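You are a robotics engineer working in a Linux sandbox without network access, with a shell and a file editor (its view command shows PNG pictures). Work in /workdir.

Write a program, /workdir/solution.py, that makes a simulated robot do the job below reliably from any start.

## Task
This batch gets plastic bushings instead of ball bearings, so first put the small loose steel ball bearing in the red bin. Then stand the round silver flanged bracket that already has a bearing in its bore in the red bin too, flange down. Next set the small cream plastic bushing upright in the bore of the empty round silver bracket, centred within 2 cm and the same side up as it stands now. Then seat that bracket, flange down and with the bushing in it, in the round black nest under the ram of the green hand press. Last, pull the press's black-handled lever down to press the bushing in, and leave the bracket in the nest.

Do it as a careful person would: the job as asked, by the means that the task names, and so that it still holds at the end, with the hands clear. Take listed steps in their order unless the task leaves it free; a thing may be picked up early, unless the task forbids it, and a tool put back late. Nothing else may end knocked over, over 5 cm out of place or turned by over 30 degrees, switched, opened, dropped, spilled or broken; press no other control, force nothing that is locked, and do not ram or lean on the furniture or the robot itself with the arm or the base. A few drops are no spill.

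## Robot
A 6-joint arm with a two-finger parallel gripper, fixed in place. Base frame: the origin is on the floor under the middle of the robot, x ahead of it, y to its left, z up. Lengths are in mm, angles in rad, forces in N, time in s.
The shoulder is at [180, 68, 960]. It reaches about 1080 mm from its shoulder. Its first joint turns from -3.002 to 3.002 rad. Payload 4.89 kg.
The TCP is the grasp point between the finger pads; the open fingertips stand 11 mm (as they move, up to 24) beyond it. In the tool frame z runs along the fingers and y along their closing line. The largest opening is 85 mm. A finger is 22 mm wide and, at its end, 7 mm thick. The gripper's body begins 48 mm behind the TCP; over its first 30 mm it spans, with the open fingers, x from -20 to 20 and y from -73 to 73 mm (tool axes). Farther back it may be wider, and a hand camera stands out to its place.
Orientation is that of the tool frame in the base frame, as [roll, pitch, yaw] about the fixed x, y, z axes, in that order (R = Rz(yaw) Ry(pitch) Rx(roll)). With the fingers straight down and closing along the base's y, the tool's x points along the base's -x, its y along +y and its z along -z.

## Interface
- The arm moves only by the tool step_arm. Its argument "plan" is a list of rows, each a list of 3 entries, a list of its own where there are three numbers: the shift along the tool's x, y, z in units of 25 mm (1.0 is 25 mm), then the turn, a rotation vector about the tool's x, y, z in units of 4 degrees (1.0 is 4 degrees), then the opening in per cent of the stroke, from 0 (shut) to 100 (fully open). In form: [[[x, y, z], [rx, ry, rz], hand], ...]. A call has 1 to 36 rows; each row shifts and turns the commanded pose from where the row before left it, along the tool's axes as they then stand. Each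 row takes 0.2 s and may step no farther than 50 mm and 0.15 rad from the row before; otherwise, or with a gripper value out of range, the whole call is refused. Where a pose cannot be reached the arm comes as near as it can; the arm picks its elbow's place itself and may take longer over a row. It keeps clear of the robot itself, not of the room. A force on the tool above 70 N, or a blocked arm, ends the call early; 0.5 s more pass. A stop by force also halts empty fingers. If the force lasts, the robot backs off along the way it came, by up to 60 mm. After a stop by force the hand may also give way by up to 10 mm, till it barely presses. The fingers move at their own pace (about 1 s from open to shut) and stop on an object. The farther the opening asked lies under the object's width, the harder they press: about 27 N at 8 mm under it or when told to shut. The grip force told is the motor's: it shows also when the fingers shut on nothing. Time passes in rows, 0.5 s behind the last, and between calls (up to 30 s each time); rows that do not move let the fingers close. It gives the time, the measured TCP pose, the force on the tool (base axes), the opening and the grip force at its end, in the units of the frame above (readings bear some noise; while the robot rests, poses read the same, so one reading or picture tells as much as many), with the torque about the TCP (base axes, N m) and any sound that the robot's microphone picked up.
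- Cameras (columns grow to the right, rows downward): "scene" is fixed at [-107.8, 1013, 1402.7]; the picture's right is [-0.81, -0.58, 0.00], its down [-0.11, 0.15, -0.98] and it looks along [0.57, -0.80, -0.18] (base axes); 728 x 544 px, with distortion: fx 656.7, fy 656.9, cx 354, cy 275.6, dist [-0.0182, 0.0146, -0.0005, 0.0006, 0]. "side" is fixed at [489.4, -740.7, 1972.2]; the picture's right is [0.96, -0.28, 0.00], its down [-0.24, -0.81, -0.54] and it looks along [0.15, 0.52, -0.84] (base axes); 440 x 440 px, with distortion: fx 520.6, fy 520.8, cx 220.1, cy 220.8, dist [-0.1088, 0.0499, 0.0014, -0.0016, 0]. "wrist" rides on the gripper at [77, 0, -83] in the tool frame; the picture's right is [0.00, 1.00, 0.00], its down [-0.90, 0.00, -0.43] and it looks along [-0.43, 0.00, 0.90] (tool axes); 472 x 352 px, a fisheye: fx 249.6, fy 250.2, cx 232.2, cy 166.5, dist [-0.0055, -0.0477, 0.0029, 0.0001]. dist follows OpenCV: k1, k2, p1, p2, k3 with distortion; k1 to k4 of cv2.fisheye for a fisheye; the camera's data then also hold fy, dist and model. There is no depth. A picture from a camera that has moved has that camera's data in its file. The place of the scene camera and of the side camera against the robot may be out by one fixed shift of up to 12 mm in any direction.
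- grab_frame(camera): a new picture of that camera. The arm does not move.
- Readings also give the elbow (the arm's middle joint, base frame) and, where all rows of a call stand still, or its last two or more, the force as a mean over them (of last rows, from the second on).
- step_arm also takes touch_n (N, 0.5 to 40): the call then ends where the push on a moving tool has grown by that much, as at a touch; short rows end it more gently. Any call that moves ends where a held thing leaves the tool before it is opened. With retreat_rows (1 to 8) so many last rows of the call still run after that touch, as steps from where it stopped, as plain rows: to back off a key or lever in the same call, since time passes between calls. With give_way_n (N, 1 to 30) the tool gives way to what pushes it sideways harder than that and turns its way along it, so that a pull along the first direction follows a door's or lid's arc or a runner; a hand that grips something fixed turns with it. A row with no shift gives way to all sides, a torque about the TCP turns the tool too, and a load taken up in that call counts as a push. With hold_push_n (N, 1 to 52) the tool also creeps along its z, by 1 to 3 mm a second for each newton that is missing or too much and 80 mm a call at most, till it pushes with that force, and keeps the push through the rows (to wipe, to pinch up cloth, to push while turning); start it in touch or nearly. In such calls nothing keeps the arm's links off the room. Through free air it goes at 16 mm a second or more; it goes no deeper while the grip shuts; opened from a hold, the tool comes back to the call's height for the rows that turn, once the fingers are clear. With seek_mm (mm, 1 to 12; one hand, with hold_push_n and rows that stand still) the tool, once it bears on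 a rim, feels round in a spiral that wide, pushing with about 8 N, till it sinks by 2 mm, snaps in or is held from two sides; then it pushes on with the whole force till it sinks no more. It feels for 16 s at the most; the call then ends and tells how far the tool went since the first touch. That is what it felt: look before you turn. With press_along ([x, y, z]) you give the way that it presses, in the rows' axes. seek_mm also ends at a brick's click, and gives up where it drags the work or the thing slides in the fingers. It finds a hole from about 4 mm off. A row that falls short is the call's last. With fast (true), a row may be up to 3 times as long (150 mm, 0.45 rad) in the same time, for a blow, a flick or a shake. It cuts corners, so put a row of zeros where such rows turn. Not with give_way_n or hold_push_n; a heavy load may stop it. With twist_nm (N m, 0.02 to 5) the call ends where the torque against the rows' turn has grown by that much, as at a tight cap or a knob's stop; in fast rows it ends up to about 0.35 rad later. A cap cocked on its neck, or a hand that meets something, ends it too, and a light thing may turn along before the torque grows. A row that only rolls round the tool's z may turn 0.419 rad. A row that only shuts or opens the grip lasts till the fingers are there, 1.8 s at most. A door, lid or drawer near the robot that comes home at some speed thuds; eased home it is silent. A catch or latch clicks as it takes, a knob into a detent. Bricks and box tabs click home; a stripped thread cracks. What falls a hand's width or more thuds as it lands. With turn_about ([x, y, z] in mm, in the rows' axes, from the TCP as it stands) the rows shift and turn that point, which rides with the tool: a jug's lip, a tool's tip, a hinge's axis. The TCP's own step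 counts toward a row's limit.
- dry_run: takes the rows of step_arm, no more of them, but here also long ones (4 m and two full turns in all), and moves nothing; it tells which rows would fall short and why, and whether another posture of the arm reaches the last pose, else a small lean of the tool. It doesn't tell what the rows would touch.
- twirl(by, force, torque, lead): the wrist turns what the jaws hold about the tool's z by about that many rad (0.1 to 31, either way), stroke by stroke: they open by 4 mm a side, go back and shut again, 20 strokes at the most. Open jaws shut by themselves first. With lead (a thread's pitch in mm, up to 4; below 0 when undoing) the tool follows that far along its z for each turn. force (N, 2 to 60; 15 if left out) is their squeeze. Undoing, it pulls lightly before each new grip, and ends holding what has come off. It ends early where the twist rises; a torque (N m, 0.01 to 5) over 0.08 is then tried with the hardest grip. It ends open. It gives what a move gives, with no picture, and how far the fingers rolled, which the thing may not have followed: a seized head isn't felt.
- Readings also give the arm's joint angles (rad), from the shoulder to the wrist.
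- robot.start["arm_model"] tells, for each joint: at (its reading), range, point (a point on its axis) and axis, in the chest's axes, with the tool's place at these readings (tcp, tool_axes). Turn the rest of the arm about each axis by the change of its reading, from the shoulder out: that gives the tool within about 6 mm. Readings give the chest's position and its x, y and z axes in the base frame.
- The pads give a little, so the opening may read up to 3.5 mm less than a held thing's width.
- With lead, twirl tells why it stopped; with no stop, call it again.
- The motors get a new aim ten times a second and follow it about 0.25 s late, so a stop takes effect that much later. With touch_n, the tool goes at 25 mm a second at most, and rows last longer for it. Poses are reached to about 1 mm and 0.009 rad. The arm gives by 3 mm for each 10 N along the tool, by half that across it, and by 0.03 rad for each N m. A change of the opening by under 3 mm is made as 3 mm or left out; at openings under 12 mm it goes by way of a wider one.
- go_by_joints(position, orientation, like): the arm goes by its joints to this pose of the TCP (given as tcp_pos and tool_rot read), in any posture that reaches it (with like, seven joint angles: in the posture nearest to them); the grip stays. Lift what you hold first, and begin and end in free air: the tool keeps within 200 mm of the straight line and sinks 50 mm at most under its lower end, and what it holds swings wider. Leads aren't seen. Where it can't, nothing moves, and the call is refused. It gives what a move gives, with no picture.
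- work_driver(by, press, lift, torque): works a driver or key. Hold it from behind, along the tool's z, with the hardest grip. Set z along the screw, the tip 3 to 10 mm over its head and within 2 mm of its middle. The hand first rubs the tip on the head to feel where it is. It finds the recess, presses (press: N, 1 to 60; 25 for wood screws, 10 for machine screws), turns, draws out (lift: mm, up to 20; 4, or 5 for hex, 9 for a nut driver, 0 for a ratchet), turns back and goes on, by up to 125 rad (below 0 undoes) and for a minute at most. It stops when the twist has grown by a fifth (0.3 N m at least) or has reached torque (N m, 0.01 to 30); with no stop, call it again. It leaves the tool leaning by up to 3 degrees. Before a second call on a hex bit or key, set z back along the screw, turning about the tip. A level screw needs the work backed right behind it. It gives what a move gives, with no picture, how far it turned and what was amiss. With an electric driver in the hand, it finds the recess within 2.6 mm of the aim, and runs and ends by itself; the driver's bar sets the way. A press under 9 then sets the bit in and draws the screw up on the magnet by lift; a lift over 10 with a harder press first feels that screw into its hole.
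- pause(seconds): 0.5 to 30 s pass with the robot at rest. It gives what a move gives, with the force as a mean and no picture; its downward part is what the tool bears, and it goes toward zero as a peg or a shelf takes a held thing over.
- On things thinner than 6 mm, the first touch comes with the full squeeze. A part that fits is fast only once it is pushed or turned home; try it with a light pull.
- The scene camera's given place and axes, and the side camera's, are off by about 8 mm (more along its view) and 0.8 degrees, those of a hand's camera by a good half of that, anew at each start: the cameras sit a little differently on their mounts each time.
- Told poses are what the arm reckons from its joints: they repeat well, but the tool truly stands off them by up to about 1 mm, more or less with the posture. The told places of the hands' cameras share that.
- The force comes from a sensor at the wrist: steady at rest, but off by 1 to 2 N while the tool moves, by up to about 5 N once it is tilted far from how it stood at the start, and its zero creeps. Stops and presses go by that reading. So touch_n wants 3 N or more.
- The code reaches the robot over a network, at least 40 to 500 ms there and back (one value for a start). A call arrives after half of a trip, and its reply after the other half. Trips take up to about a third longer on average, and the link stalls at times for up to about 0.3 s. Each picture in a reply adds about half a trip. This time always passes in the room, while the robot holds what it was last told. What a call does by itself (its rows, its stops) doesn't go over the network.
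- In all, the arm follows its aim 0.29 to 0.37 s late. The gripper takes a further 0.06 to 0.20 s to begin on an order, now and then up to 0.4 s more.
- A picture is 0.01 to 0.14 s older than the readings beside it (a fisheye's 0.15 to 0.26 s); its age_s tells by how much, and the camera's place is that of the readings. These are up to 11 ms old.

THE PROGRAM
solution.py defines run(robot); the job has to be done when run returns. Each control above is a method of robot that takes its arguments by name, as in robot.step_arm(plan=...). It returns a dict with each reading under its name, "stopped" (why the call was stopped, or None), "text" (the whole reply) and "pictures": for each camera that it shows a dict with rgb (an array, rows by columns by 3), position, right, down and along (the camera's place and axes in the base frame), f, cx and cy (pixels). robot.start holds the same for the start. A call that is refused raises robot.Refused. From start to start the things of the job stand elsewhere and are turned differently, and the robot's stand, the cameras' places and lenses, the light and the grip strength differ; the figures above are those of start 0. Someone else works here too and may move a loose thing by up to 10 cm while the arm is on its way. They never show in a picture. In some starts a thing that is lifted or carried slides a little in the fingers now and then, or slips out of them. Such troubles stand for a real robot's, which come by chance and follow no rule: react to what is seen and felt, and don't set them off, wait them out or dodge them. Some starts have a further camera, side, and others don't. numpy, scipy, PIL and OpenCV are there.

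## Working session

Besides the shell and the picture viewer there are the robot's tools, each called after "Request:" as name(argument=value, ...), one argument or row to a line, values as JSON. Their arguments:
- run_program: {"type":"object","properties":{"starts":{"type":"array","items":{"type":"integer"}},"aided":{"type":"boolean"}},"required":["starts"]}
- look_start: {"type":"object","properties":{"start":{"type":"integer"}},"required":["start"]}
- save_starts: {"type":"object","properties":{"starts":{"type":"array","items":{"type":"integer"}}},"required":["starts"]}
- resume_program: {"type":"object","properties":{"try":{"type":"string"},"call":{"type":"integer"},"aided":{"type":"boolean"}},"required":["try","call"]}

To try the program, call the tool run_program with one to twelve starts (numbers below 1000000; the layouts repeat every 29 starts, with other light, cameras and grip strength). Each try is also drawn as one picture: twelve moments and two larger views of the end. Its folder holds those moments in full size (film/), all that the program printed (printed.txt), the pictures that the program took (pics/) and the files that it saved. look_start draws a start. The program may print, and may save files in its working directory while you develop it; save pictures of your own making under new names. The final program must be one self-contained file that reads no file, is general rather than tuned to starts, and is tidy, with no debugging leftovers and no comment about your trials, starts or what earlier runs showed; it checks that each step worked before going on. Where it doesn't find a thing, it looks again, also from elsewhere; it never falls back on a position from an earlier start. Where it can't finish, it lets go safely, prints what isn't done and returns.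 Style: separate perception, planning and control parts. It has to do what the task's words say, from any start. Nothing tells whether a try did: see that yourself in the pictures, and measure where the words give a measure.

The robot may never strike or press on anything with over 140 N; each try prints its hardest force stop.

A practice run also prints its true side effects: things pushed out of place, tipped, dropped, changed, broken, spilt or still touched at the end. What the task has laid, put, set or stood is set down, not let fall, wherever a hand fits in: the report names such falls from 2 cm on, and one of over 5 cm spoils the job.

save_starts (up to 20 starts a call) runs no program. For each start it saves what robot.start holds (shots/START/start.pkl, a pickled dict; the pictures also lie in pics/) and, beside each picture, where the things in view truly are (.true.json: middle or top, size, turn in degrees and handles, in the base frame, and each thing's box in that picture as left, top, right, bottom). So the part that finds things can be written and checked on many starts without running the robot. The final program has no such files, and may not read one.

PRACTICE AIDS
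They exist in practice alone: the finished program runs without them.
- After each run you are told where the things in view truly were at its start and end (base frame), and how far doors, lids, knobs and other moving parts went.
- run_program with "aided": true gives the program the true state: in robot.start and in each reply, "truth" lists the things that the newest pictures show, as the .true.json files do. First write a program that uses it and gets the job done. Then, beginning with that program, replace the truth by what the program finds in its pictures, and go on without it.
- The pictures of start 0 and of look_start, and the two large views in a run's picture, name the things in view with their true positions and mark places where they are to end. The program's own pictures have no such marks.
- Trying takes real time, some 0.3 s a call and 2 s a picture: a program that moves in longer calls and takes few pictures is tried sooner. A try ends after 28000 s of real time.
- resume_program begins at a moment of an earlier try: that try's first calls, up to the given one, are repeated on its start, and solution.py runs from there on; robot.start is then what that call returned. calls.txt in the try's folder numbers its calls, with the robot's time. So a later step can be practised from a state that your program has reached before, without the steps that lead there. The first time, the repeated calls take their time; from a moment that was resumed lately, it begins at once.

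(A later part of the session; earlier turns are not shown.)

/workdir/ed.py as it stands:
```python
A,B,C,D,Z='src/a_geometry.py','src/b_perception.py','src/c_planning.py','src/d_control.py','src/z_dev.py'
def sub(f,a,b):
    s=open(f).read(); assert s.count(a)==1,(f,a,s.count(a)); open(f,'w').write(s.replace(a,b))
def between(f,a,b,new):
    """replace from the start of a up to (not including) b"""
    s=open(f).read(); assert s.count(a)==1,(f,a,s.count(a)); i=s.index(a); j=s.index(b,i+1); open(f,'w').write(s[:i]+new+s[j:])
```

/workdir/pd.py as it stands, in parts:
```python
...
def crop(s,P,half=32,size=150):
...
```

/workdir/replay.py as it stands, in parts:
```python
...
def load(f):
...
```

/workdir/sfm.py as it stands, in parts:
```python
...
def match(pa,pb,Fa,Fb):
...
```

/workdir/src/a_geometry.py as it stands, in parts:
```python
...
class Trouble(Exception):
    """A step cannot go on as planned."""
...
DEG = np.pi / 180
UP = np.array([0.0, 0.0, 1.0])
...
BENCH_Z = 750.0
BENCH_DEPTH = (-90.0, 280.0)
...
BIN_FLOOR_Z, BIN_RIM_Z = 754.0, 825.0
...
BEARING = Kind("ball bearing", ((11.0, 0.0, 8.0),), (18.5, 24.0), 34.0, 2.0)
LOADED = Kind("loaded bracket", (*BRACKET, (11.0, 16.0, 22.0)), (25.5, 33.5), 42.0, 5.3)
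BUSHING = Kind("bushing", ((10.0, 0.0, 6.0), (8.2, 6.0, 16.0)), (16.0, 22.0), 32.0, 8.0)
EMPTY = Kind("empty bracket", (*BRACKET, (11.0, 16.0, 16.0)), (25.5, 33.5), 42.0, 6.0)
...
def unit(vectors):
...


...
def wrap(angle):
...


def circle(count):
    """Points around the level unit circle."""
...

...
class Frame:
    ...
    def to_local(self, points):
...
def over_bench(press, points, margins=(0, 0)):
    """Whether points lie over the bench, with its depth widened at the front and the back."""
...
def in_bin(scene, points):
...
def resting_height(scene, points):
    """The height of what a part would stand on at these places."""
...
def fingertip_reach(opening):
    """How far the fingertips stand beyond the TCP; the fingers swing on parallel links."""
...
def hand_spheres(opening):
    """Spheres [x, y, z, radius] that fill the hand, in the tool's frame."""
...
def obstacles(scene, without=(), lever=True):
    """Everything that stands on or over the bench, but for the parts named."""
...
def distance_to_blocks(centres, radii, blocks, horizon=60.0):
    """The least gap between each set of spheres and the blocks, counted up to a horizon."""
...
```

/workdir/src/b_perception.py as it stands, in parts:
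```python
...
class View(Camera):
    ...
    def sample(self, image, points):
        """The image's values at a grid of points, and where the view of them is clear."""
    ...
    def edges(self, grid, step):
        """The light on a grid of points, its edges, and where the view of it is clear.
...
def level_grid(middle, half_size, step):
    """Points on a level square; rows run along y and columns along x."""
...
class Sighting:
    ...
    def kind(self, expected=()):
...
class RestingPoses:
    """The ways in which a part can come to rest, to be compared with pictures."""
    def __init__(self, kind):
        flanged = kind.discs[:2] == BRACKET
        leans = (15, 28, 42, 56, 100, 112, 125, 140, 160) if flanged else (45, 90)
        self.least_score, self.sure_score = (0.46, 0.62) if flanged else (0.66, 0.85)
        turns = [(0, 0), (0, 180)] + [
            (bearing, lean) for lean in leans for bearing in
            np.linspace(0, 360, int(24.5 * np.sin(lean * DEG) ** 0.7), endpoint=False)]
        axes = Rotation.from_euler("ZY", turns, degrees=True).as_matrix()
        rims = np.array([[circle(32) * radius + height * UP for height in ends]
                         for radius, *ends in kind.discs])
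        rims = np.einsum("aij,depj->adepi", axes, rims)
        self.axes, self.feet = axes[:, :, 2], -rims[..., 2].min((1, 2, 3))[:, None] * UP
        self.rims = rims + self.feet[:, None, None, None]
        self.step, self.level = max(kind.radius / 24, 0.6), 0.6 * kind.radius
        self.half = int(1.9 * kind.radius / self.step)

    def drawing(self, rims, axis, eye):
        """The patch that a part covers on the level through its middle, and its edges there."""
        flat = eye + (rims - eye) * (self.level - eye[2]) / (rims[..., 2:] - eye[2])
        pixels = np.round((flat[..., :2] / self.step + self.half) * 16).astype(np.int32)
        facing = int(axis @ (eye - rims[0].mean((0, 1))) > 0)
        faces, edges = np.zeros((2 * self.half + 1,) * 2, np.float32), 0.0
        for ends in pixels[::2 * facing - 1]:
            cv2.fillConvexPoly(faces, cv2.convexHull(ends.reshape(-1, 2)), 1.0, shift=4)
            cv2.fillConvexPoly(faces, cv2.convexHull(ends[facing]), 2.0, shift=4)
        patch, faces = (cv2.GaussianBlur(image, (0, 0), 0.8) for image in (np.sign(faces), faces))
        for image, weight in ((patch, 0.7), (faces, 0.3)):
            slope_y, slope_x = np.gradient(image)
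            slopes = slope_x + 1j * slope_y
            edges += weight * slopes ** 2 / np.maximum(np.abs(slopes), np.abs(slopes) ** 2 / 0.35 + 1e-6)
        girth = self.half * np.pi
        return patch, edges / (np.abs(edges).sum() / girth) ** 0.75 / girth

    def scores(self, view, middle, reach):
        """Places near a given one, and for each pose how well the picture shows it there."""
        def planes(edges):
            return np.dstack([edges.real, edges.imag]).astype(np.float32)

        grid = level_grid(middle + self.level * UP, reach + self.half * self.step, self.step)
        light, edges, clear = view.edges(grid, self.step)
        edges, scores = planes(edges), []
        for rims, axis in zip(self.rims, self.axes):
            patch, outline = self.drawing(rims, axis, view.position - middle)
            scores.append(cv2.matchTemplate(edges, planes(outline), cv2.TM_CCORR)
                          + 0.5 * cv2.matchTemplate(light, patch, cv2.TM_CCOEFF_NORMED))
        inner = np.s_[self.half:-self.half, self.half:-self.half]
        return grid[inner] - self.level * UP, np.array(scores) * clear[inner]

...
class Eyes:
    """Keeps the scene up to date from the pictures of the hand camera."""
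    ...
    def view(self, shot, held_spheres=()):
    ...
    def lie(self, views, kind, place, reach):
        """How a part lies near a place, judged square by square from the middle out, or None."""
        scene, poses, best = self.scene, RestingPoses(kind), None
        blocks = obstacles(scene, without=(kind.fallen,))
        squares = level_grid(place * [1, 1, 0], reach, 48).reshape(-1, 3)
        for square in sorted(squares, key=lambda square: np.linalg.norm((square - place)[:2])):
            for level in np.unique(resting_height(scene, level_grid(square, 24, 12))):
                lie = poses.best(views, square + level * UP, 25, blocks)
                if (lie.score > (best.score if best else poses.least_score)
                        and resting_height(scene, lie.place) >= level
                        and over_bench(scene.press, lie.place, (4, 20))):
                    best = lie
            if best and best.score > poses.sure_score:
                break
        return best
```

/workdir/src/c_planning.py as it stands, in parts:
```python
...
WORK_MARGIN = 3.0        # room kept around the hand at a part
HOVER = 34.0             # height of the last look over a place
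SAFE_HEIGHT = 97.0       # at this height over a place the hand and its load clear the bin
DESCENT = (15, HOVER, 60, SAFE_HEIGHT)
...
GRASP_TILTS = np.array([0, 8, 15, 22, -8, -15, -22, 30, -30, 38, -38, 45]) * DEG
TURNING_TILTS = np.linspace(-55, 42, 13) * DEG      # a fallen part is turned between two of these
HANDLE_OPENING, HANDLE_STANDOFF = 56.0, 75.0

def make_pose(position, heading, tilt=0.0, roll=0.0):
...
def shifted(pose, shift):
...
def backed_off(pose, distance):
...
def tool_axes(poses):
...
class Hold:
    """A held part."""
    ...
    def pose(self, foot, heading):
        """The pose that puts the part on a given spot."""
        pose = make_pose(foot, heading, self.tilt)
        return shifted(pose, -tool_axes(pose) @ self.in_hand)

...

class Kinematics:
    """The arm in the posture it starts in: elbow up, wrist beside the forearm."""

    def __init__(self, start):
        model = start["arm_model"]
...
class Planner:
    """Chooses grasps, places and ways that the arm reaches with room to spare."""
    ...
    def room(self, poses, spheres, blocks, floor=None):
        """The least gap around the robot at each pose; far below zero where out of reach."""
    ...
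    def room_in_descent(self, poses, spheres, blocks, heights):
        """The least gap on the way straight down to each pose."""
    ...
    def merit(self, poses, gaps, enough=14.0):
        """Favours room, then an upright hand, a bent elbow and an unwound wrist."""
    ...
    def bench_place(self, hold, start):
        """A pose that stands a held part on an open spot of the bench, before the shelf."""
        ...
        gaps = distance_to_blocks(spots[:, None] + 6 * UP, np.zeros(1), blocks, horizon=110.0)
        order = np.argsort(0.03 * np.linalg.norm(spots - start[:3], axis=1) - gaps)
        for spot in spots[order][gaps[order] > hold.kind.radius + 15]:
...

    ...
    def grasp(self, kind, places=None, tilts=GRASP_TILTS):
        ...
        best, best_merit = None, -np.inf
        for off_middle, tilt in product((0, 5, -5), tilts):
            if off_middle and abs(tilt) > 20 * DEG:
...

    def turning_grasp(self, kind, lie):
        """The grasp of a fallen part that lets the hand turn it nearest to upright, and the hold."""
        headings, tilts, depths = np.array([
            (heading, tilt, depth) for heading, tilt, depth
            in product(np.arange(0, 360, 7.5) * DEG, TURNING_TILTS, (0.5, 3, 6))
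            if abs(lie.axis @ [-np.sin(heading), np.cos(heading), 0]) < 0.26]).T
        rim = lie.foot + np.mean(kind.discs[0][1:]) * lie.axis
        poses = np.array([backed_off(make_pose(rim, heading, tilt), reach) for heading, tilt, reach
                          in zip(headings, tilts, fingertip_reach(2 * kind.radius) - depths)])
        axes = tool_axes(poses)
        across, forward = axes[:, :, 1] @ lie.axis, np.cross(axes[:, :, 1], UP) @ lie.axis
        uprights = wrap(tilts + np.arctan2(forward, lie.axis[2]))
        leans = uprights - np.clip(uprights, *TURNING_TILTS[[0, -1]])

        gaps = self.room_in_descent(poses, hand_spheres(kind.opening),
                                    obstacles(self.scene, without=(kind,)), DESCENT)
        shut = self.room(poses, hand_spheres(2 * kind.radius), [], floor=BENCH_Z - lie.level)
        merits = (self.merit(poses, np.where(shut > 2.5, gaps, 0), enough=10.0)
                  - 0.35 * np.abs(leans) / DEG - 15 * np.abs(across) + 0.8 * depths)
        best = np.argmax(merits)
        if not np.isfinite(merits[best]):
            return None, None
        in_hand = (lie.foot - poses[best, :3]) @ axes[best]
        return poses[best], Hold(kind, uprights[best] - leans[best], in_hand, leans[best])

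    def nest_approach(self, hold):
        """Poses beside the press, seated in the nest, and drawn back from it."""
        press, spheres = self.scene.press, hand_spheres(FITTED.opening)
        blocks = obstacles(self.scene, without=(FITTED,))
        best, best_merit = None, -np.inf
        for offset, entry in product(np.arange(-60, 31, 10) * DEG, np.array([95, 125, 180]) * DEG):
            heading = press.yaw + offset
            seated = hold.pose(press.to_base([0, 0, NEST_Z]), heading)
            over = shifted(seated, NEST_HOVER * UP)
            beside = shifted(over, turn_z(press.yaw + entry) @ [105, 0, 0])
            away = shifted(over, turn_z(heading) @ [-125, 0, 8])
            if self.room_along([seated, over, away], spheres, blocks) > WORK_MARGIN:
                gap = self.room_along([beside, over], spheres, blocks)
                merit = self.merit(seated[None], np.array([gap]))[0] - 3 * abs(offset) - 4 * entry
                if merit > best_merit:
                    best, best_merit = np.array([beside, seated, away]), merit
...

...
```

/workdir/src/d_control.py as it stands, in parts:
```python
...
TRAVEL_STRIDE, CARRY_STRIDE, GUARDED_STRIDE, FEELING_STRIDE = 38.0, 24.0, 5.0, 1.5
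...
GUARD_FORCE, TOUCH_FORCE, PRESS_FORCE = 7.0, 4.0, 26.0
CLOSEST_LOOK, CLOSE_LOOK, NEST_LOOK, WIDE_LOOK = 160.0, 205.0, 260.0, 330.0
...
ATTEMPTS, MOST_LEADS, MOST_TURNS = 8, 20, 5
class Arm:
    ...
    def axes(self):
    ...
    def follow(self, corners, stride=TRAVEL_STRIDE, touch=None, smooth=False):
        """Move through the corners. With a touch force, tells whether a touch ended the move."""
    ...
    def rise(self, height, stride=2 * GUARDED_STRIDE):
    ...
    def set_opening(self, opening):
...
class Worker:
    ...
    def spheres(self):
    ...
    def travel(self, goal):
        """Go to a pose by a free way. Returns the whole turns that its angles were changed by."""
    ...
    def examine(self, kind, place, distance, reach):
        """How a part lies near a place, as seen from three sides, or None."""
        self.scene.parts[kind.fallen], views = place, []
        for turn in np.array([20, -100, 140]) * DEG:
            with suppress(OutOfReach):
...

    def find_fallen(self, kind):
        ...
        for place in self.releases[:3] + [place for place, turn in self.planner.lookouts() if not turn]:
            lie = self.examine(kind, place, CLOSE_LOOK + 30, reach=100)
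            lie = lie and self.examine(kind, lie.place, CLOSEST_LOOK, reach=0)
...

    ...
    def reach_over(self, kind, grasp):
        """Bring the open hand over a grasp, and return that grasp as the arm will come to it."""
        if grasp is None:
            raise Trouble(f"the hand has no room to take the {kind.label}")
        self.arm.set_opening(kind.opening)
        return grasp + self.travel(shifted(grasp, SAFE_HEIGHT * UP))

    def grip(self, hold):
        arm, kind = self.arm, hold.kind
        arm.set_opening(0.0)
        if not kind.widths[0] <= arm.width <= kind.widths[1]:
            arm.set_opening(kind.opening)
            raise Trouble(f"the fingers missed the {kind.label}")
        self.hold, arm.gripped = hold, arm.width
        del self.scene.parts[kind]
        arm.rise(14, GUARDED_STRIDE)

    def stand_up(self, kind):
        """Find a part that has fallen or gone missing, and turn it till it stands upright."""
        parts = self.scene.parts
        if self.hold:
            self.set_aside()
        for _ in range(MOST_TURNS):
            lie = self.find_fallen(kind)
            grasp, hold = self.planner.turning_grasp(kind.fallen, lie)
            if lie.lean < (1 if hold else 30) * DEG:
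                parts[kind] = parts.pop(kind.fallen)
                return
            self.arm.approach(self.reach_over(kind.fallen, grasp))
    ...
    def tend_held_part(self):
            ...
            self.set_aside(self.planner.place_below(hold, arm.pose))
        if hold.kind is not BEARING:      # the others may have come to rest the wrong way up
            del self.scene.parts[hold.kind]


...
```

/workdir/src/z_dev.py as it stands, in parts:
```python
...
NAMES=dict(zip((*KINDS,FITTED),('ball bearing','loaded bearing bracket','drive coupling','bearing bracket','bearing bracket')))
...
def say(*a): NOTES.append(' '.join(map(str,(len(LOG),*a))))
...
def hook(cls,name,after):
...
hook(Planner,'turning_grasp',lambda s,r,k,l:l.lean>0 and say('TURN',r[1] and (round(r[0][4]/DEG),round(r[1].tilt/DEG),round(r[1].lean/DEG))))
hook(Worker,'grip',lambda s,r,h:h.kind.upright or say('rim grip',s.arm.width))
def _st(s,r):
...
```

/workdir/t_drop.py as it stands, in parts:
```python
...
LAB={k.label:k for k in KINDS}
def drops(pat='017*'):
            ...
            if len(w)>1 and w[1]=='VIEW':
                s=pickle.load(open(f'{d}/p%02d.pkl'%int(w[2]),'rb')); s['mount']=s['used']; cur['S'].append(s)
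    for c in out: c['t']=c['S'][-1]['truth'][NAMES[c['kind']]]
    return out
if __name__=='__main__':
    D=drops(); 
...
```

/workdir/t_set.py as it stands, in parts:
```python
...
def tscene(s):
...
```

```bash
cd /workdir; for s in 143 145 147 148; do echo == $s; grep -E "FORCED|LIE|TURN|rim grip|STOP|TROUBLE" runs/018_start$s/notes.txt | sed 's/np.float64//g; s/bracket/br/g' | cut -c1-150 | awk '{k=$0; sub(/^[0-9]+ (p[0-9]+ )?/,"",k); if(!(k in S)){S[k]=1; print}}' | head -32; done
```

```text
== 143
55 FORCED loaded br bin 54
55 TROUBLE forced drop
63 p19 LIE loaded br 3 100 (0, 0.55, [-1.1, 0.1]) true 0 [176. 133. 762.] True
69 p22 LIE loaded br 3 0 (0, 0.73, [-0.1, -0.9]) true 0 [176. 133. 762.] True
104 FORCED bushing bench 0
115 p33 LIE bushing 3 100 (0, 1.07, [0.2, 0.0]) true 0 [  5. 550. 758.] False
122 p36 LIE bushing 3 0 (0, 0.99, [0.2, 0.0]) true 0 [  5. 550. 758.] False
156 FORCED br with the bushing press 0
164 p45 LIE empty br 3 100 (160, 0.92, [-0.4, 0.5, ('TILT', 158)]) true 158 [ 52. 100. 763.] False
172 p48 LIE empty br 3 0 (160, 0.97, [-0.7, -0.3, ('TILT', 158)]) true 158 [ 52. 100. 763.] False
172 TURN None
172 TROUBLE the hand has no room to take the empty br
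178 p51 LIE empty br 3 100 (160, 0.89, [-0.4, -0.5, ('TILT', 158)]) true 158 [ 52. 100. 763.] False
186 p54 LIE empty br 3 0 (160, 0.98, [-0.7, -0.3, ('TILT', 158)]) true 158 [ 52. 100. 763.] False
192 p57 LIE empty br 3 100 (160, 0.95, [-0.4, -0.5, ('TILT', 158)]) true 158 [ 52. 100. 763.] False
199 p60 LIE empty br 3 0 (160, 0.96, [-0.7, -0.3, ('TILT', 158)]) true 158 [ 52. 100. 763.] False
205 p63 LIE empty br 3 100 (160, 0.89, [-1.4, 0.5, ('TILT', 158)]) true 158 [ 52. 100. 763.] False
212 p66 LIE empty br 3 0 (160, 0.95, [0.3, -0.3, ('TILT', 158)]) true 158 [ 52. 100. 763.] False
218 p69 LIE empty br 3 100 (160, 0.9, [-0.4, -0.5, ('TILT', 158)]) true 158 [ 52. 100. 763.] False
225 p72 LIE empty br 3 0 (160, 1.01, [-0.7, -0.3, ('TILT', 158)]) true 158 [ 52. 100. 763.] False
231 p75 LIE empty br 3 100 (160, 0.8, [-0.4, -0.5, ('TILT', 158)]) true 158 [ 52. 100. 763.] False
238 p78 LIE empty br 3 0 (160, 0.99, [-0.7, -0.3, ('TILT', 158)]) true 158 [ 52. 100. 763.] False
244 p81 LIE empty br 3 100 (160, 0.77, [-0.4, -0.5, ('TILT', 158)]) true 158 [ 52. 100. 763.] False
251 p84 LIE empty br 3 0 (160, 1.0, [0.3, -0.3, ('TILT', 158)]) true 158 [ 52. 100. 763.] False
== 145
56 FORCED loaded br bin 59
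56 TROUBLE forced drop
64 p20 LIE loaded br 3 100 (140, 0.52, [0.2, 1.4, ('TILT', 125)]) true 125 [219. 369. 771.] True
71 p23 LIE loaded br 3 0 (125, 0.68, [0.4, 0.3, ('TILT', 125)]) true 125 [219. 369. 771.] True
71 TURN None
71 TROUBLE the hand has no room to take the loaded br
77 p26 LIE loaded br 3 100 (140, 0.51, [0.2, 0.4, ('TILT', 125)]) true 125 [219. 369. 771.] True
84 p29 LIE loaded br 3 0 (125, 0.67, [0.4, 0.3, ('TILT', 125)]) true 125 [219. 369. 771.] True
90 p32 LIE loaded br 3 100 (125, 0.6, [0.9, 0.5, ('TILT', 125)]) true 125 [219. 369. 771.] True
98 p35 LIE loaded br 3 0 (125, 0.59, [0.5, 0.5, ('TILT', 125)]) true 125 [219. 369. 771.] True
98 TURN (18, 42, 102)
103 rim grip 44.8
114 p38 LIE loaded br 3 100 (125, 0.54, [0.2, 0.5, ('TILT', 124)]) true 124 [ 88. 260. 767.] False
124 p41 LIE loaded br 3 0 (125, 0.58, [-0.1, -0.2, ('TILT', 124)]) true 124 [ 88. 260. 767.] False
124 TURN (34, -55, -36)
128 rim grip 46.9
139 p44 LIE loaded br 3 100 (0, 0.64, [1.1, 0.3]) true 0 [ 48. 243. 758.] False
149 p47 LIE loaded br 3 0 (0, 0.58, [1.1, 0.3]) true 0 [ 48. 243. 758.] False
183 FORCED bushing bench 0
194 p58 LIE bushing 3 100 (0, 0.93, [0.3, 0.2]) true 0 [ 39. 608. 758.] False
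201 p61 LIE bushing 3 0 (0, 0.92, [0.3, 0.2]) true 0 [ 39. 608. 758.] False
237 FORCED br with the bushing press 0
245 p70 LIE empty br 3 100 (180, 0.83, [0.1, 0.1, ('TILT', 180)]) true 180 [ 44. 107. 758.] False
252 p73 LIE empty br 3 0 (180, 1.02, [1.1, 0.1, ('TILT', 180)]) true 180 [ 44. 107. 758.] False
252 TURN (42, -55, -83)
258 rim grip 47.6
272 p76 LIE empty br 3 100 (160, 0.73, [0.1, -0.9, ('TILT', 180)]) true 180 [ 75. 238. 758.] False
282 p79 LIE empty br 3 0 (180, 0.9, [0.1, 0.1, ('TILT', 180)]) true 180 [ 75. 238. 758.] False
300 p82 LIE empty br 3 100 (180, 1.02, [1.0, 0.1, ('TILT', 180)]) true 180 [ 68. 271. 758.] False
310 p85 LIE empty br 3 0 (180, 0.88, [1.0, 0.1, ('TILT', 180)]) true 180 [ 68. 271. 758.] False
328 p88 LIE empty br 3 100 (28, 0.68, [0.6, 0.2, ('TILT', 180)]) true 180 [ 73. 267. 758.] False
338 p91 LIE empty br 3 0 (180, 0.91, [0.6, 0.2, ('TILT', 180)]) true 180 [ 73. 267. 758.] False
== 147
28 TROUBLE the ball bearing is not where it was
64 FORCED loaded br bin -60
64 TROUBLE forced drop
74 p23 LIE loaded br 3 100 (0, 0.77, [0.5, -1.6]) true 0 [251. 512. 762.] True
84 p26 LIE loaded br 3 0 (0, 0.78, [-0.5, -1.6]) true 0 [251. 512. 762.] True
118 FORCED bushing bench 0
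129 p37 LIE bushing 3 100 (0, 1.07, [-0.8, -0.7]) true 0 [ 49. 328. 758.] False
136 p40 LIE bushing 3 0 (0, 1.01, [-0.8, -0.7]) true 0 [ 49. 328. 758.] False
170 FORCED br with the bushing press 0
178 p49 LIE empty br 3 100 (140, 0.82, [-1.6, -1.6, ('TILT', 142)]) true 142 [  6. 106. 766.] False
185 p52 LIE empty br 3 0 (140, 1.05, [-1.1, -0.7, ('TILT', 142)]) true 142 [  6. 106. 766.] False
185 TURN (-6, -55, -92)
191 rim grip 47.5
203 p55 LIE empty br 3 100 (160, 0.75, [-1.1, 2.5, ('TILT', 180)]) true 180 [  4. 179. 758.] False
213 p58 LIE empty br 3 0 (180, 1.05, [-2.1, -0.5, ('TILT', 180)]) true 180 [  4. 179. 758.] False
213 TURN (42, -55, -83)
217 rim grip 46.5
230 p61 LIE empty br 3 100 (160, 0.79, [-1.1, 1.0, ('TILT', 180)]) true 180 [-15. 182. 758.] False
240 p64 LIE empty br 3 0 (180, 1.01, [-1.1, -1.0, ('TILT', 180)]) true 180 [-15. 182. 758.] False
244 rim grip 48.0
257 p67 LIE empty br 3 100 (180, 1.06, [-1.5, -0.3, ('TILT', 180)]) true 180 [-64. 195. 758.] False
267 p70 LIE empty br 3 0 (180, 0.96, [-1.5, -1.3, ('TILT', 180)]) true 180 [-64. 195. 758.] False
271 rim grip 46.0
284 p73 LIE empty br 3 100 (180, 1.06, [-1.9, -0.7, ('TILT', 180)]) true 180 [-65. 201. 758.] False
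294 p76 LIE empty br 3 0 (180, 0.94, [-0.9, -0.7, ('TILT', 180)]) true 180 [-65. 201. 758.] False
304 TROUBLE the empty br does not stand upright
311 p79 LIE empty br 3 100 (180, 1.0, [-0.9, -0.3, ('TILT', 180)]) true 180 [-63. 195. 758.] False
321 p82 LIE empty br 3 0 (180, 0.98, [-0.9, -0.3, ('TILT', 180)]) true 180 [-63. 195. 758.] False
338 p85 LIE empty br 3 100 (28, 0.77, [-1.0, 0.2, ('TILT', 180)]) true 180 [-57. 184. 758.] False
348 p88 LIE empty br 3 0 (180, 1.0, [-1.0, -0.8, ('TILT', 180)]) true 180 [-57. 184. 758.] False
366 p91 LIE empty br 3 100 (160, 0.65, [-1.8, 3.0, ('TILT', 180)]) true 180 [-52. 179. 758.] False
376 p94 LIE empty br 3 0 (180, 0.95, [-0.8, -1.0, ('TILT', 180)]) true 180 [-52. 179. 758.] False
== 148
55 FORCED loaded br bin -76
55 TROUBLE forced drop
64 p19 LIE loaded br 3 100 None true 124 [165. 501. 771.] True
92 p31 LIE loaded br 3 100 (125, 0.47, [-0.7, 2.6, ('TILT', 124)]) true 124 [165. 501. 771.] True
102 p34 LIE loaded br 3 0 (125, 0.46, [-0.1, 1.6, ('TILT', 124)]) true 124 [165. 501. 771.] True
102 TURN (18, -55, -53)
107 rim grip 47.2
120 p37 LIE loaded br 3 100 (0, 0.48, [-0.5, 0.9]) true 0 [  7. 347. 758.] False
130 p40 LIE loaded br 3 0 None true 0 [  7. 347. 758.] False
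137 p43 LIE loaded br 3 100 None true 0 [  7. 347. 758.] False
158 p52 LIE loaded br 3 100 (0, 0.54, [0.4, 0.7]) true 0 [  7. 347. 758.] False
181 p61 LIE loaded br 3 100 (112, 0.56, [41.4, -395.5]) true 0 [  7. 347. 758.] False
187 p64 LIE loaded br 3 0 (100, 0.5, [33.4, -363.7]) true 0 [  7. 347. 758.] False
187 TURN None
187 TROUBLE the hand has no room to take the loaded br
222 p79 LIE loaded br 3 100 (0, 0.53, [0.4, 0.7]) true 0 [  7. 347. 758.] False
245 p88 LIE loaded br 3 100 (125, 0.49, [100.6, -429.7]) true 0 [  7. 347. 758.] False
251 p91 LIE loaded br 3 0 (125, 0.63, [121.0, -456.8]) true 0 [  7. 347. 758.] False
257 p94 LIE loaded br 3 100 (0, 0.49, [-0.5, 0.9]) true 0 [  7. 347. 758.] False
303 p112 LIE loaded br 3 0 (0, 0.48, [-0.6, 0.7]) true 0 [  7. 347. 758.] False
338 FORCED bushing bench 0
349 p123 LIE bushing 3 100 (0, 0.93, [-0.1, 1.2]) true 0 [-26. 426. 758.] False
356 p126 LIE bushing 3 0 (0, 0.85, [-0.1, 1.2]) true 0 [-26. 426. 758.] False
392 FORCED br with the bushing press 0
400 p135 LIE empty br 3 100 (112, 0.94, [-0.0, 1.1, ('TILT', 113)]) true 113 [ 45.  93. 769.] False
407 p138 LIE empty br 3 0 (112, 0.78, [0.4, 0.7, ('TILT', 113)]) true 113 [ 45.  93. 769.] False
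407 TURN (-15, -55, -72)
412 rim grip 47.5
424 p141 LIE empty br 3 100 (0, 0.73, [0.8, 0.3]) true 0 [ 56. 222. 758.] False
434 p144 LIE empty br 3 0 (0, 0.7, [0.8, 0.3]) true 0 [ 56. 222. 758.] False
436 TROUBLE the bushing has left the br
445 p149 LIE bushing 3 100 (0, 1.02, [-0.2, 1.5]) true 0 [ 86.  89. 758.] False
```

```bash
cd /workdir
cat > t_tmp.py <<'E'
from t_set import *
def P(run,i):
    s=pickle.load(open(f'runs/018_start{run}/p%02d.pkl'%i,'rb')); s['mount']=s['used']; return s
rows=[]
for run,ids,k in ((143,(46,47,48),EMPTY),(148,(38,39,40),LOADED),(148,(32,33,34),LOADED),(148,(150,151,152),BUSHING)):
    S=[P(run,i) for i in ids]; c=np.array(S[-1]['truth'][NAMES[k]]['centre'],float)
    rows.append(np.hstack([crop(s,c,55,190) for s in S]))
cv2.imwrite('v/a.png',np.hstack([np.vstack(rows[:2]),np.vstack(rows[2:])])[:,:,::-1])
S=[P(143,i) for i in (46,47,48)]; s=S[-1]; sc=tscene(s); c=np.array(s['truth'][NAMES[EMPTY]]['centre'],float)
lie=Eyes(sc).lie([view(s) for s in S],EMPTY,c,0); print(lie,sc.press.to_local(lie.foot),sc.bin.to_local(lie.foot))
pl=Planner(Kinematics(pickle.load(open('runs/018_start143/start.pkl','rb'))),sc); print(pl.turning_grasp(EMPTY.fallen,lie))
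sc.bin=None; print(pl.turning_grasp(EMPTY.fallen,lie))
E
python t_tmp.py
```

```text
Lie(foot=array([ 842.  , -277.  ,  770.06]), axis=array([-0.05, -0.34, -0.94]), level=np.float64(750.0), score=np.float32(0.98230785)) [ 52.   103.   770.06] [-129.16  -49.26  770.06]
(None, None)
(array([ 841.9 , -267.71,  779.25,    4.71,    0.73,    0.  ]), Hold(kind=Kind(label='empty bracket', discs=((24.0, 0.0, 4.0), (14.7, 4.0, 16.0), (11.0, 16.0, 16.0)), widths=(43.0, 50.0), opening=62.0, tip_height=6.0, upright=False), tilt=np.float64(-0.9599310885968813), in_hand=array([-0.75,  0.1 , 13.04]), lean=np.float64(-1.794413916047186)))
```

View /workdir/v/a.png

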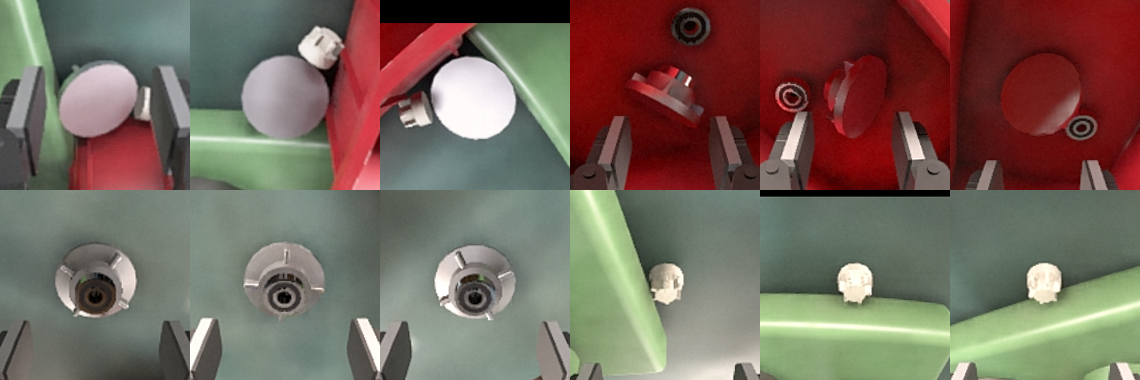

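```bash
cd /workdir; cat > t_lie.py <<'E'
from t_drop import *
from multiprocessing import Pool
def sets():
    out=[(c['run'],c['kind'],c['S'][1:4]) for c in drops() if not(c['run']=='017_start138' and c['kind'] is BUSHING)]
    for d in sorted(glob.glob('runs/018*')):
        seen=set()
        for l in open(d+'/notes.txt'):
            m=re.match(r'\d+ p(\d+) LIE (.*?) 3 (\d+) .*true (\d+) \[(.*)\]',l)
            if not m or m[3]!='0': continue
            key=(m[2],m[4],m[5])
            if key in seen or len(seen)>5: continue
            seen.add(key); S=[pickle.load(open(f'{d}/p%02d.pkl'%i,'rb')) for i in range(int(m[1])-2,int(m[1])+1)]
            for s in S: s['mount']=s['used']
            P=np.array(S[-1]['truth'][NAMES[LAB[m[2]]]]['centre'],float)
            if all(np.linalg.norm(view(s).position-P)<270 for s in S): out.append((d[5:],LAB[m[2]],S))
    return out
def one(c):
    run,k,S=c; t=S[-1]['truth'][NAMES[k]]; P=np.array(t['centre'],float); sc=tscene(S[-1]); R=RestingPoses(k); F=[]
    mid=P*[1,1,0]+resting_height(sc,P)*UP
    for s in S:
        v=view(s); grid=level_grid(mid+R.level*UP,7+R.half*R.step,R.step); light,e,clear=v.edges(grid,R.step); pl=lambda e:np.dstack([e.real,e.imag]).astype(np.float32)
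        logs=np.log(cv2.GaussianBlur(s['pic']['rgb'].astype(np.float32),(0,0),.7)+12); col=v.sample(logs.max(2)-logs.min(2),grid)[0]; g=v.sample(v.greenness,grid)[0]; mn=v.sample(logs.min(2),grid)[0]
        f=[]
        for rims,ax in zip(R.rims,R.axes):
            patch,o=R.drawing(rims,ax,v.position-mid); N=lambda im:cv2.matchTemplate(im,patch,cv2.TM_CCOEFF_NORMED)
            f.append([cv2.matchTemplate(pl(e),pl(o),cv2.TM_CCORR),N(light),N(-col),N(-g),N(mn),N(light-3*col),N(light-4*g)])
        F.append(f)
    return dict(run=run,k=k.label[:5],tilt=t['tilt'],bin=bool(in_bin(sc,P)),F=np.mean(F,0).astype(np.float16),lean=np.degrees(np.arccos(R.axes[:,2].clip(-1,1))),axes=R.axes)
if __name__=='__main__':
    cv2.setNumThreads(1)
    with Pool(2) as p: pickle.dump(p.map(one,sets(),1),open('v/lie.pkl','wb'))
E
time python t_lie.py; cat > t_tmp.py <<'E'
import pickle,numpy as np
D=pickle.load(open('v/lie.pkl','rb')); print(len(D))
names='light -col -g min l-3col l-4g'.split()
def ev(fn,name):
    G={}; 
    for c in D:
        S=fn(c['F'].astype(np.float32)).max((1,2)); S[0]+=.03; a=S.argmax(); ok=np.abs(c['lean']-c['tilt'])<(22 if c['tilt']>5 else 5)
        G.setdefault((c['k']=='bushi',c['tilt']<5,c['bin']),[]).append((S[ok].max(),S[ok].max()-S[~ok].max()))
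    print(name,' | '.join('%s%s%s s %s m %s'%('bu' if k[0] else 'br','U' if k[1] else 'F','b'*k[2],np.sort(np.array(v)[:,0])[:2].round(2),np.sort(np.array(v)[:,1])[:2].round(2)) for k,v in sorted(G.items())).replace('0.','.'))
for i,n in enumerate(names): ev(lambda F:F[:,0]+.5*F[:,i+1],n)
ev(lambda F:F[:,0]+.5*np.maximum(F[:,1],F[:,3]),'max l,g'); ev(lambda F:F[:,0]+.5*np.maximum(F[:,1],F[:,2]),'max l,col'); ev(lambda F:F[:,0]+.5*np.maximum(F[:,4],F[:,3]),'max min,g')
E
python t_tmp.py
```

```text
63
light brF s [.52 .57] m [.15 .17] | brFb s [.41 .46] m [.07 .1 ] | brU s [.42 .46] m [.07 .08] | brUb s [.73 .76] m [.1  .14] | buF s [.72 .82] m [-.09 -.06] | buU s [.83 .9 ] m [.12 .13]
-col brF s [.28 .32] m [.08 .1 ] | brFb s [.36 .38] m [.06 .06] | brU s [.41 .47] m [.06 .07] | brUb s [.8  .83] m [.11 .12] | buF s [.17 .29] m [-.07 -.06] | buU s [.48 .53] m [.09 .11]
-g brF s [.69 .7 ] m [.11 .12] | brFb s [.07 .15] m [-.02  .  ] | brU s [.56 .74] m [.07 .07] | brUb s [.08 .12] m [.07 .08] | buF s [.78 .88] m [-.09 -.06] | buU s [.89 .9 ] m [.14 .15]
min brF s [.51 .52] m [.15 .17] | brFb s [.42 .44] m [.07 .09] | brU s [.42 .47] m [.07 .08] | brUb s [.8  .84] m [.1  .13] | buF s [.72 .81] m [-.09 -.06] | buU s [.83 .89] m [.12 .13]
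l-3col brF s [.38 .43] m [.15 .15] | brFb s [.38 .41] m [.08 .08] | brU s [.43 .5 ] m [.07 .07] | brUb s [.83 .84] m [.11 .13] | buF s [.72 .72] m [-.09 -.07] | buU s [.8  .89] m [.13 .13]
l-4g brF s [.71 .74] m [.15 .15] | brFb s [.17 .25] m [.02 .04] | brU s [.67 .7 ] m [.07 .07] | brUb s [.11 .19] m [.08 .1 ] | buF s [.76 .86] m [-.09 -.06] | buU s [.87 .93] m [.14 .14]
max l,g brF s [.69 .77] m [.11 .12] | brFb s [.41 .46] m [.07 .08] | brU s [.74 .76] m [.07 .07] | brUb s [.73 .76] m [.1  .14] | buF s [.78 .88] m [-.09 -.06] | buU s [.89 .9 ] m [.12 .13]
max l,col brF s [.52 .57] m [.14 .15] | brFb s [.41 .46] m [.06 .06] | brU s [.49 .57] m [.06 .07] | brUb s [.8  .83] m [.11 .12] | buF s [.72 .82] m [-.09 -.06] | buU s [.83 .9 ] m [.12 .13]
max min,g brF s [.69 .78] m [.12 .13] | brFb s [.42 .44] m [.07 .08] | brU s [.75 .76] m [.07 .07] | brUb s [.8  .84] m [.1  .13] | buF s [.78 .88] m [-.09 -.06] | buU s [.89 .9 ] m [.12 .13]
real	1m56.446s
user	3m22.669s
sys	0m1.937s
```

```bash
cd /workdir; python - <<'E'
import pickle,numpy as np
for c in pickle.load(open('v/lie.pkl','rb')):
    F=c['F'].astype(np.float32); S=(F[:,0]+.5*F[:,6]).max((1,2)); a=S.argmax()
    if c['k']=='bushi' and abs(c['lean'][a]-c['tilt'])>20: print(c['run'],c['tilt'],c['lean'][a],S[a],S[0])
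from ed import *
sub(B,'''        light, edges, clear = view.edges(grid, self.step)
        edges, scores = planes(edges), []
''','''        light, edges, clear = view.edges(grid, self.step)
        pallor = light - 4 * np.maximum(view.sample(view.greenness, grid)[0], -0.1)
        edges, scores = planes(edges), []
''')
sub(B,"cv2.matchTemplate(light, patch,","cv2.matchTemplate(pallor, patch,")
sub(B,"(0.46, 0.62) if flanged else (0.66, 0.85)","(0.56, 0.72) if flanged else (0.68, 0.88)")
sub(B,"        return patch, edges / (np.abs(edges).sum() / girth) ** 0.75 / girth","        return patch, edges / (np.abs(edges).sum() / girth + 1e-6) ** 0.75 / girth")
sub(B,'''                if (lie.score > (best''','''                if kind is LOADED and level == BIN_FLOOR_Z:      # it mirrors the red around it
                    lie.score += 0.17
                if (lie.score > (best''')

sub(C,"TURNING_TILTS = np.linspace(-55, 42, 13) * DEG      # a fallen part is turned between two of these\n","TURNING_TILTS = np.arange(-62, 51, 8) * DEG\n")
sub(C,'''        """The pose that puts the part on a given spot."""
        pose = make_pose(foot, heading, self.tilt)
''','''        """The pose that puts the part on a given spot."""
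        pose = make_pose(foot + self.kind.radius * abs(np.sin(self.lean)) * UP, heading, self.tilt)
''')
sub(C,'''class Kinematics:''','''def turning_hold(kind, in_hand, upright):
    """The hold that sets a part down as near to its upright tilt as the bench lets the hand go."""
    body = np.array([sphere for sphere in hand_spheres(kind.opening) if sphere[3] > 10])
    for tilt in np.linspace(upright, 0, 60):
        hold = Hold(kind, tilt, in_hand, upright - tilt)
        pose = hold.pose(np.zeros(3), 0.0)
        if (pose[2] + body[:, :3] @ tool_axes(pose)[2] - body[:, 3]).min() > WORK_MARGIN + 2:
            break
    return hold


class Kinematics:''')
between(C,'''    def turning_grasp(self, kind, lie):''','''    def nest_approach(''','''    def turning_grasp(self, kind, lie):
        """The grasp of a fallen part that lets the hand turn it nearest to upright, and the hold."""
        headings, tilts, depths, off_middle = np.array([
            (heading, *others) for heading, *others
            in product(np.arange(0, 360, 7.5) * DEG, TURNING_TILTS, (0.5, 3, 6), (0, 6, -6))
            if abs(lie.axis @ [-np.sin(heading), np.cos(heading), 0]) < 0.26]).T
        poses = np.column_stack([np.zeros((len(tilts), 3)), headings, tilts, np.zeros(len(tilts))])
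        axes, reach = tool_axes(poses), fingertip_reach(2 * kind.radius) - depths
        rim = lie.foot + np.mean(kind.discs[0][1:]) * lie.axis
        poses[:, :3] = rim - off_middle[:, None] * axes[:, :, 0] - reach[:, None] * axes[:, :, 2]
        across, forward = axes[:, :, 1] @ lie.axis, np.cross(axes[:, :, 1], UP) @ lie.axis
        uprights = wrap(tilts + np.arctan2(forward, lie.axis[2]))
        unturned = np.abs(uprights - np.clip(uprights, -62 * DEG, 45 * DEG))

        gaps = self.room_in_descent(poses, hand_spheres(kind.opening),
                                    obstacles(self.scene, without=(kind,)), DESCENT)
        shut = self.room(poses, hand_spheres(2 * kind.radius), [], floor=BENCH_Z - lie.level)
        merits = (self.merit(poses, np.where(shut > 2.5, gaps, 0), enough=8.0) + 0.7 * depths
                  - 0.4 * unturned / DEG - 15 * np.abs(across) - 0.8 * np.abs(off_middle))
        best = np.argmax(merits)
        if not np.isfinite(merits[best]):
            return None, None
        return poses[best], turning_hold(kind, (lie.foot - poses[best, :3]) @ axes[best],
                                         uprights[best])

    def nudge(self, kind):
        """A pose of the shut fingers behind a part or on it, and a shift that draws it into the open."""
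        place, blocks = self.scene.parts[kind], obstacles(self.scene, without=(kind,))
        spots = place + circle(24)[:, None] * np.arange(10, 61, 10)[:, None]
        gaps = distance_to_blocks(spots.reshape(-1, 1, 3) + 7 * UP, np.zeros(1), blocks, horizon=70.0)
        gaps = gaps.reshape(spots.shape[:2]) * over_bench(self.scene.press, spots, (-40, -20))
        way = np.argmax(gaps.sum(1))
        shift = spots[way, max(np.argmax(gaps[way]), 1)] - place

        options = list(product(np.arange(0, 360, 15) * DEG, GRASP_TILTS[:10], (0, 0.5, 1.0, 1.6)))
        poses = np.array([backed_off(make_pose(
            place - behind * kind.radius * unit(shift) + (6 if behind > 1 else kind.height) * UP,
            heading, tilt), fingertip_reach(0)) for heading, tilt, behind in options])
        gaps = np.minimum(*(self.room_in_descent(ends, hand_spheres(0), blocks, DESCENT)
                            for ends in (poses, shifted(poses, shift))))
        merits = self.merit(poses, gaps, enough=8.0) + 8 * np.array(options)[:, 2]
        if not np.isfinite(merits.max()):
            raise Trouble(f"the hand has no room to reach the {kind.label}")
        return poses[np.argmax(merits)], shift

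''')
sub(C,"product((0, 5, -5), tilts)","product((0, 5, -5, 8, -8), tilts)")
sub(C,'''        order = np.argsort(0.03''','''        gaps = np.minimum(gaps, self.scene.press.to_local(spots)[:, 0] - BENCH_DEPTH[0])
        order = np.argsort(0.03''')

between(D,'''            lie = self.examine(kind, place, CLOSE_LOOK + 30, reach=100)''','''            if lie:
                self.scene.parts[kind.fallen]''','''            lie = self.examine(kind, place, CLOSE_LOOK + 15, reach=100)
            if lie and (lie.lean or np.linalg.norm(lie.place - place) > 50):
                lie = self.examine(kind, lie.place, CLOSEST_LOOK, reach=0)
''')
sub(D,'''        if grasp is None:
            raise Trouble(f"the hand has no room to take the {kind.label}")
        self.arm.set_opening(kind.opening)
        return grasp + self.travel(shifted(grasp, SAFE_HEIGHT * UP))
''','''        if grasp is None:
            self.draw_out(kind)
            raise Trouble(f"the hand had no room to take the {kind.label}")
        self.arm.set_opening(kind.opening)
        return grasp + self.travel(shifted(grasp, SAFE_HEIGHT * UP))

    def draw_out(self, kind):
        """Draw a part out of a tight spot with the shut fingertips."""
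        arm, parts = self.arm, self.scene.parts
        pose, shift = self.planner.nudge(kind)
        arm.set_opening(0.0)
        pose = pose + self.travel(shifted(pose, SAFE_HEIGHT * UP))
        lowest = max(pose[2] - 12, parts[kind][2] + fingertip_reach(0) + 5)
        if arm.follow([shifted(pose, (min(lowest, pose[2]) - pose[2]) * UP)], 3.0, TOUCH_FORCE):
            arm.rise(-1.5)
        arm.follow([shifted(arm.pose, shift)], GUARDED_STRIDE, touch=3 * GUARD_FORCE)
        arm.rise(SAFE_HEIGHT - 20)
        parts[kind] = parts[kind] + shift
        self.releases.insert(0, parts[kind])
        self.doubt(kind)

    def doubt(self, kind):
        """Forget the place of a part that may have come to rest the wrong way up."""
        if kind is not BEARING:
            del self.scene.parts[kind]
''')
sub(D,'''        if hold.kind is not BEARING:      # the others may have come to rest the wrong way up
            del self.scene.parts[hold.kind]
''','''        self.doubt(hold.kind)
''')
sub(Z,"hook(Worker,'grip'","hook(Planner,'nudge',lambda s,r,k:say('NUDGE',k.label,(r[0][:3]+tool_axes(r[0])[:,2]*23.6-s.scene.parts[k]).round(),'tilt',round(r[0][4]/DEG),'shift',r[1].round()))\nhook(Worker,'grip'")
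E
cat > t_tmp.py <<'E'
exec(open('t_lie.py').read().split('def one')[0])
from multiprocessing import Pool
def one(c):
    run,k,S=c; t=S[-1]['truth'][NAMES[k]]; P=np.array(t['centre'],float); sc=tscene(S[-1]); k=LAB[k.label]
    if t['tilt']<5: return ''
    lie=Eyes(sc).lie([view(s) for s in S],k,P,0); pl=Planner(Kinematics(pickle.load(open(f"runs/{run}/start.pkl",'rb'))),sc); t0=time.time()
    if not lie: return f'{run} {k.label} none\n'
    g,h=pl.turning_grasp(k.fallen,lie); msg=''
    try:
        if h: p=pl.bench_place(h,g); w=pl.way(shifted(g,14*UP),shifted(p,HOVER*UP),np.vstack([hand_spheres(2*k.radius),h.spheres()]),True); msg=f'{np.round(np.array([g[4],h.tilt,h.lean])/DEG)} {h.in_hand.round()} top {np.array(w)[:,2].max()-750:.0f}'
        else: sc.parts[k.fallen]=lie.place; p,sh=pl.nudge(k.fallen); msg=f'NUDGE {(p[:3]+tool_axes(p)[:,2]*23.6-lie.place).round()} t{p[4]/DEG:.0f} shift {sh.round()}'
    except Trouble as e: msg=str(e)
    return f"{run[4:]} {k.label[:5]} {t['tilt']} {lie.lean/DEG:.0f} {lie.score:.2f} {sc.bin.to_local(P).round()[:2] if in_bin(sc,P) else ''} {msg} {time.time()-t0:.0f}s\n"
with Pool(2) as p: print(''.join(p.map(one,sets(),1)))
E
time python t_tmp.py
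```

```text
017_start135 90 180.0 0.9213867 0.81762695
017_start136 90 180.0 0.9152832 0.8510742
017_start137 90 180.0 0.91796875 0.74365234
017_start142 90 180.0 1.0349121 0.8725586
018_start150 90 180.0 0.82055664 0.75683594
start131 loade 164 160 1.20 [ 57. -45.] NUDGE [ 0.  0. 22.] t-22 shift [43. 25.  0.] 1s
start133 loade 180 180 1.34 [-19. -35.] [  10.  -69. -101.] [-0. -0. 13.] top 145 1s
start134 bushi 90 90 1.18  [ 26. -62.  -2.] [-3. -0. 22.] top 51 0s
start135 bushi 90 90 1.09  [ 10. -64. -16.] [-3. -0. 21.] top 52 0s
start136 loade 124 125 0.67 [71. 39.] NUDGE [ 0.  0. 22.] t-22 shift [16. 58.  0.] 1s
start136 bushi 90 90 1.10  [ 26. -62.  -2.] [-3. -0. 22.] top 51 1s
start137 loade 124 125 0.79 [-30.   6.] [  2. -69. -54.] [-2.  0. 14.] top 145 1s
start137 bushi 90 90 1.07  [ 26. -62.  -2.] [-3. -0. 22.] top 51 1s
start138 loade 180 180 1.22 [ 64. -36.] the hand has no room to reach the loaded bracket 1s
start138 empty 180 180 1.12  [ 42. -70. -68.] [-1. -0. 13.] top 79 2s
start139 loade 124 125 0.74 [31. 46.] NUDGE [-0. -0. 22.] t15 shift [-35. -35.   0.] 1s
start139 bushi 180 180 1.19  [ 50. -64. -66.] [-2. -0. 19.] top 53 6s
start140 loade 141 140 0.89 [ 35. -43.] NUDGE [-0. -0. 22.] t8 shift [  0. -50.   0.] 1s
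start140 bushi 180 180 1.25  [ 50. -64. -66.] [-2. -0. 19.] top 53 3s
start140 empty 180 180 1.14  [ 42. -70. -68.] [-1.  0. 13.] top 85 3s
start142 loade 180 180 1.00 [ 73. -41.] the hand has no room to reach the loaded bracket 1s
start142 bushi 90 90 1.13  [ 26. -62.  -2.] [-3.  0. 22.] top 51 1s
start143 empty 158 160 1.06  NUDGE [-0.  0. 16.] t8 shift [-42.  42.   0.] 1s
start144 loade 124 125 0.74 [ 50. -21.] NUDGE [-8.  8. 22.] t0 shift [ 28. -28.   0.] 0s
start145 loade 125 125 0.85 [59. 13.] NUDGE [10. -6. 22.] t8 shift [-35.  20.   0.] 1s
start145 loade 124 125 0.71  [ 50. -62. -13.] [-2.  0. 15.] top 136 2s
start145 empty 180 180 1.12  [ 42. -70. -68.] [-1.  0. 13.] top 71 2s
start145 empty 180 180 1.04  [ 42. -70. -68.] [-1.  0. 13.] top 62 3s
start146 loade 180 180 1.09 [ 30. -10.] [ 34. -69. -77.] [-1.  0. 13.] top 166 2s
start146 loade 180 180 1.04  [ 50. -68. -62.] [-2. -0. 14.] top 62 4s
start146 loade 124 125 0.74  [ 50. -62. -13.] [-2. -0. 15.] top 85 1s
start147 empty 142 140 1.09  [ -6. -69. -77.] [-1. -0. 13.] top 63 1s
start147 empty 180 180 1.12  [ 42. -70. -68.] [-1. -0. 13.] top 166 5s
start147 empty 180 180 1.11  [ 42. -70. -68.] [-1. -0. 13.] top 166 4s
start147 empty 180 180 0.97  [ 42. -70. -68.] [-1. -0. 13.] top 62 5s
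start148 loade 124 125 0.64 [-1. 13.] [ 18. -67. -40.] [-2. -0. 14.] top 159 5s
start148 empty 113 112 0.84  [-14. -68. -58.] [-2. -0. 14.] top 75 0s
start149 loade 180 180 1.20 [-50.  37.] NUDGE [ 0.  0. 22.] t0 shift [ 43. -25.   0.] 2s
start150 loade 124 125 0.73 [ -5. -38.] [  2. -69. -55.] [-2. -0. 14.] top 145 1s
start150 bushi 180 180 1.11  [ 26. -65. -89.] [-1.  0. 15.] top 145 2s
start150 bushi 90 90 1.07  [ 26. -62.  -2.] [-3. -0. 22.] top 51 1s
start151 loade 124 125 0.59 [45. 26.] NUDGE [ 21. -12.  22.] t22 shift [-43.  25.   0.] 1s
start152 loade 180 180 1.18 [ 71. -31.] NUDGE [ 0.  0. 22.] t-22 shift [35. 35.  0.] 2s

real	1m42.501s
user	2m34.678s
sys	0m2.329s
```

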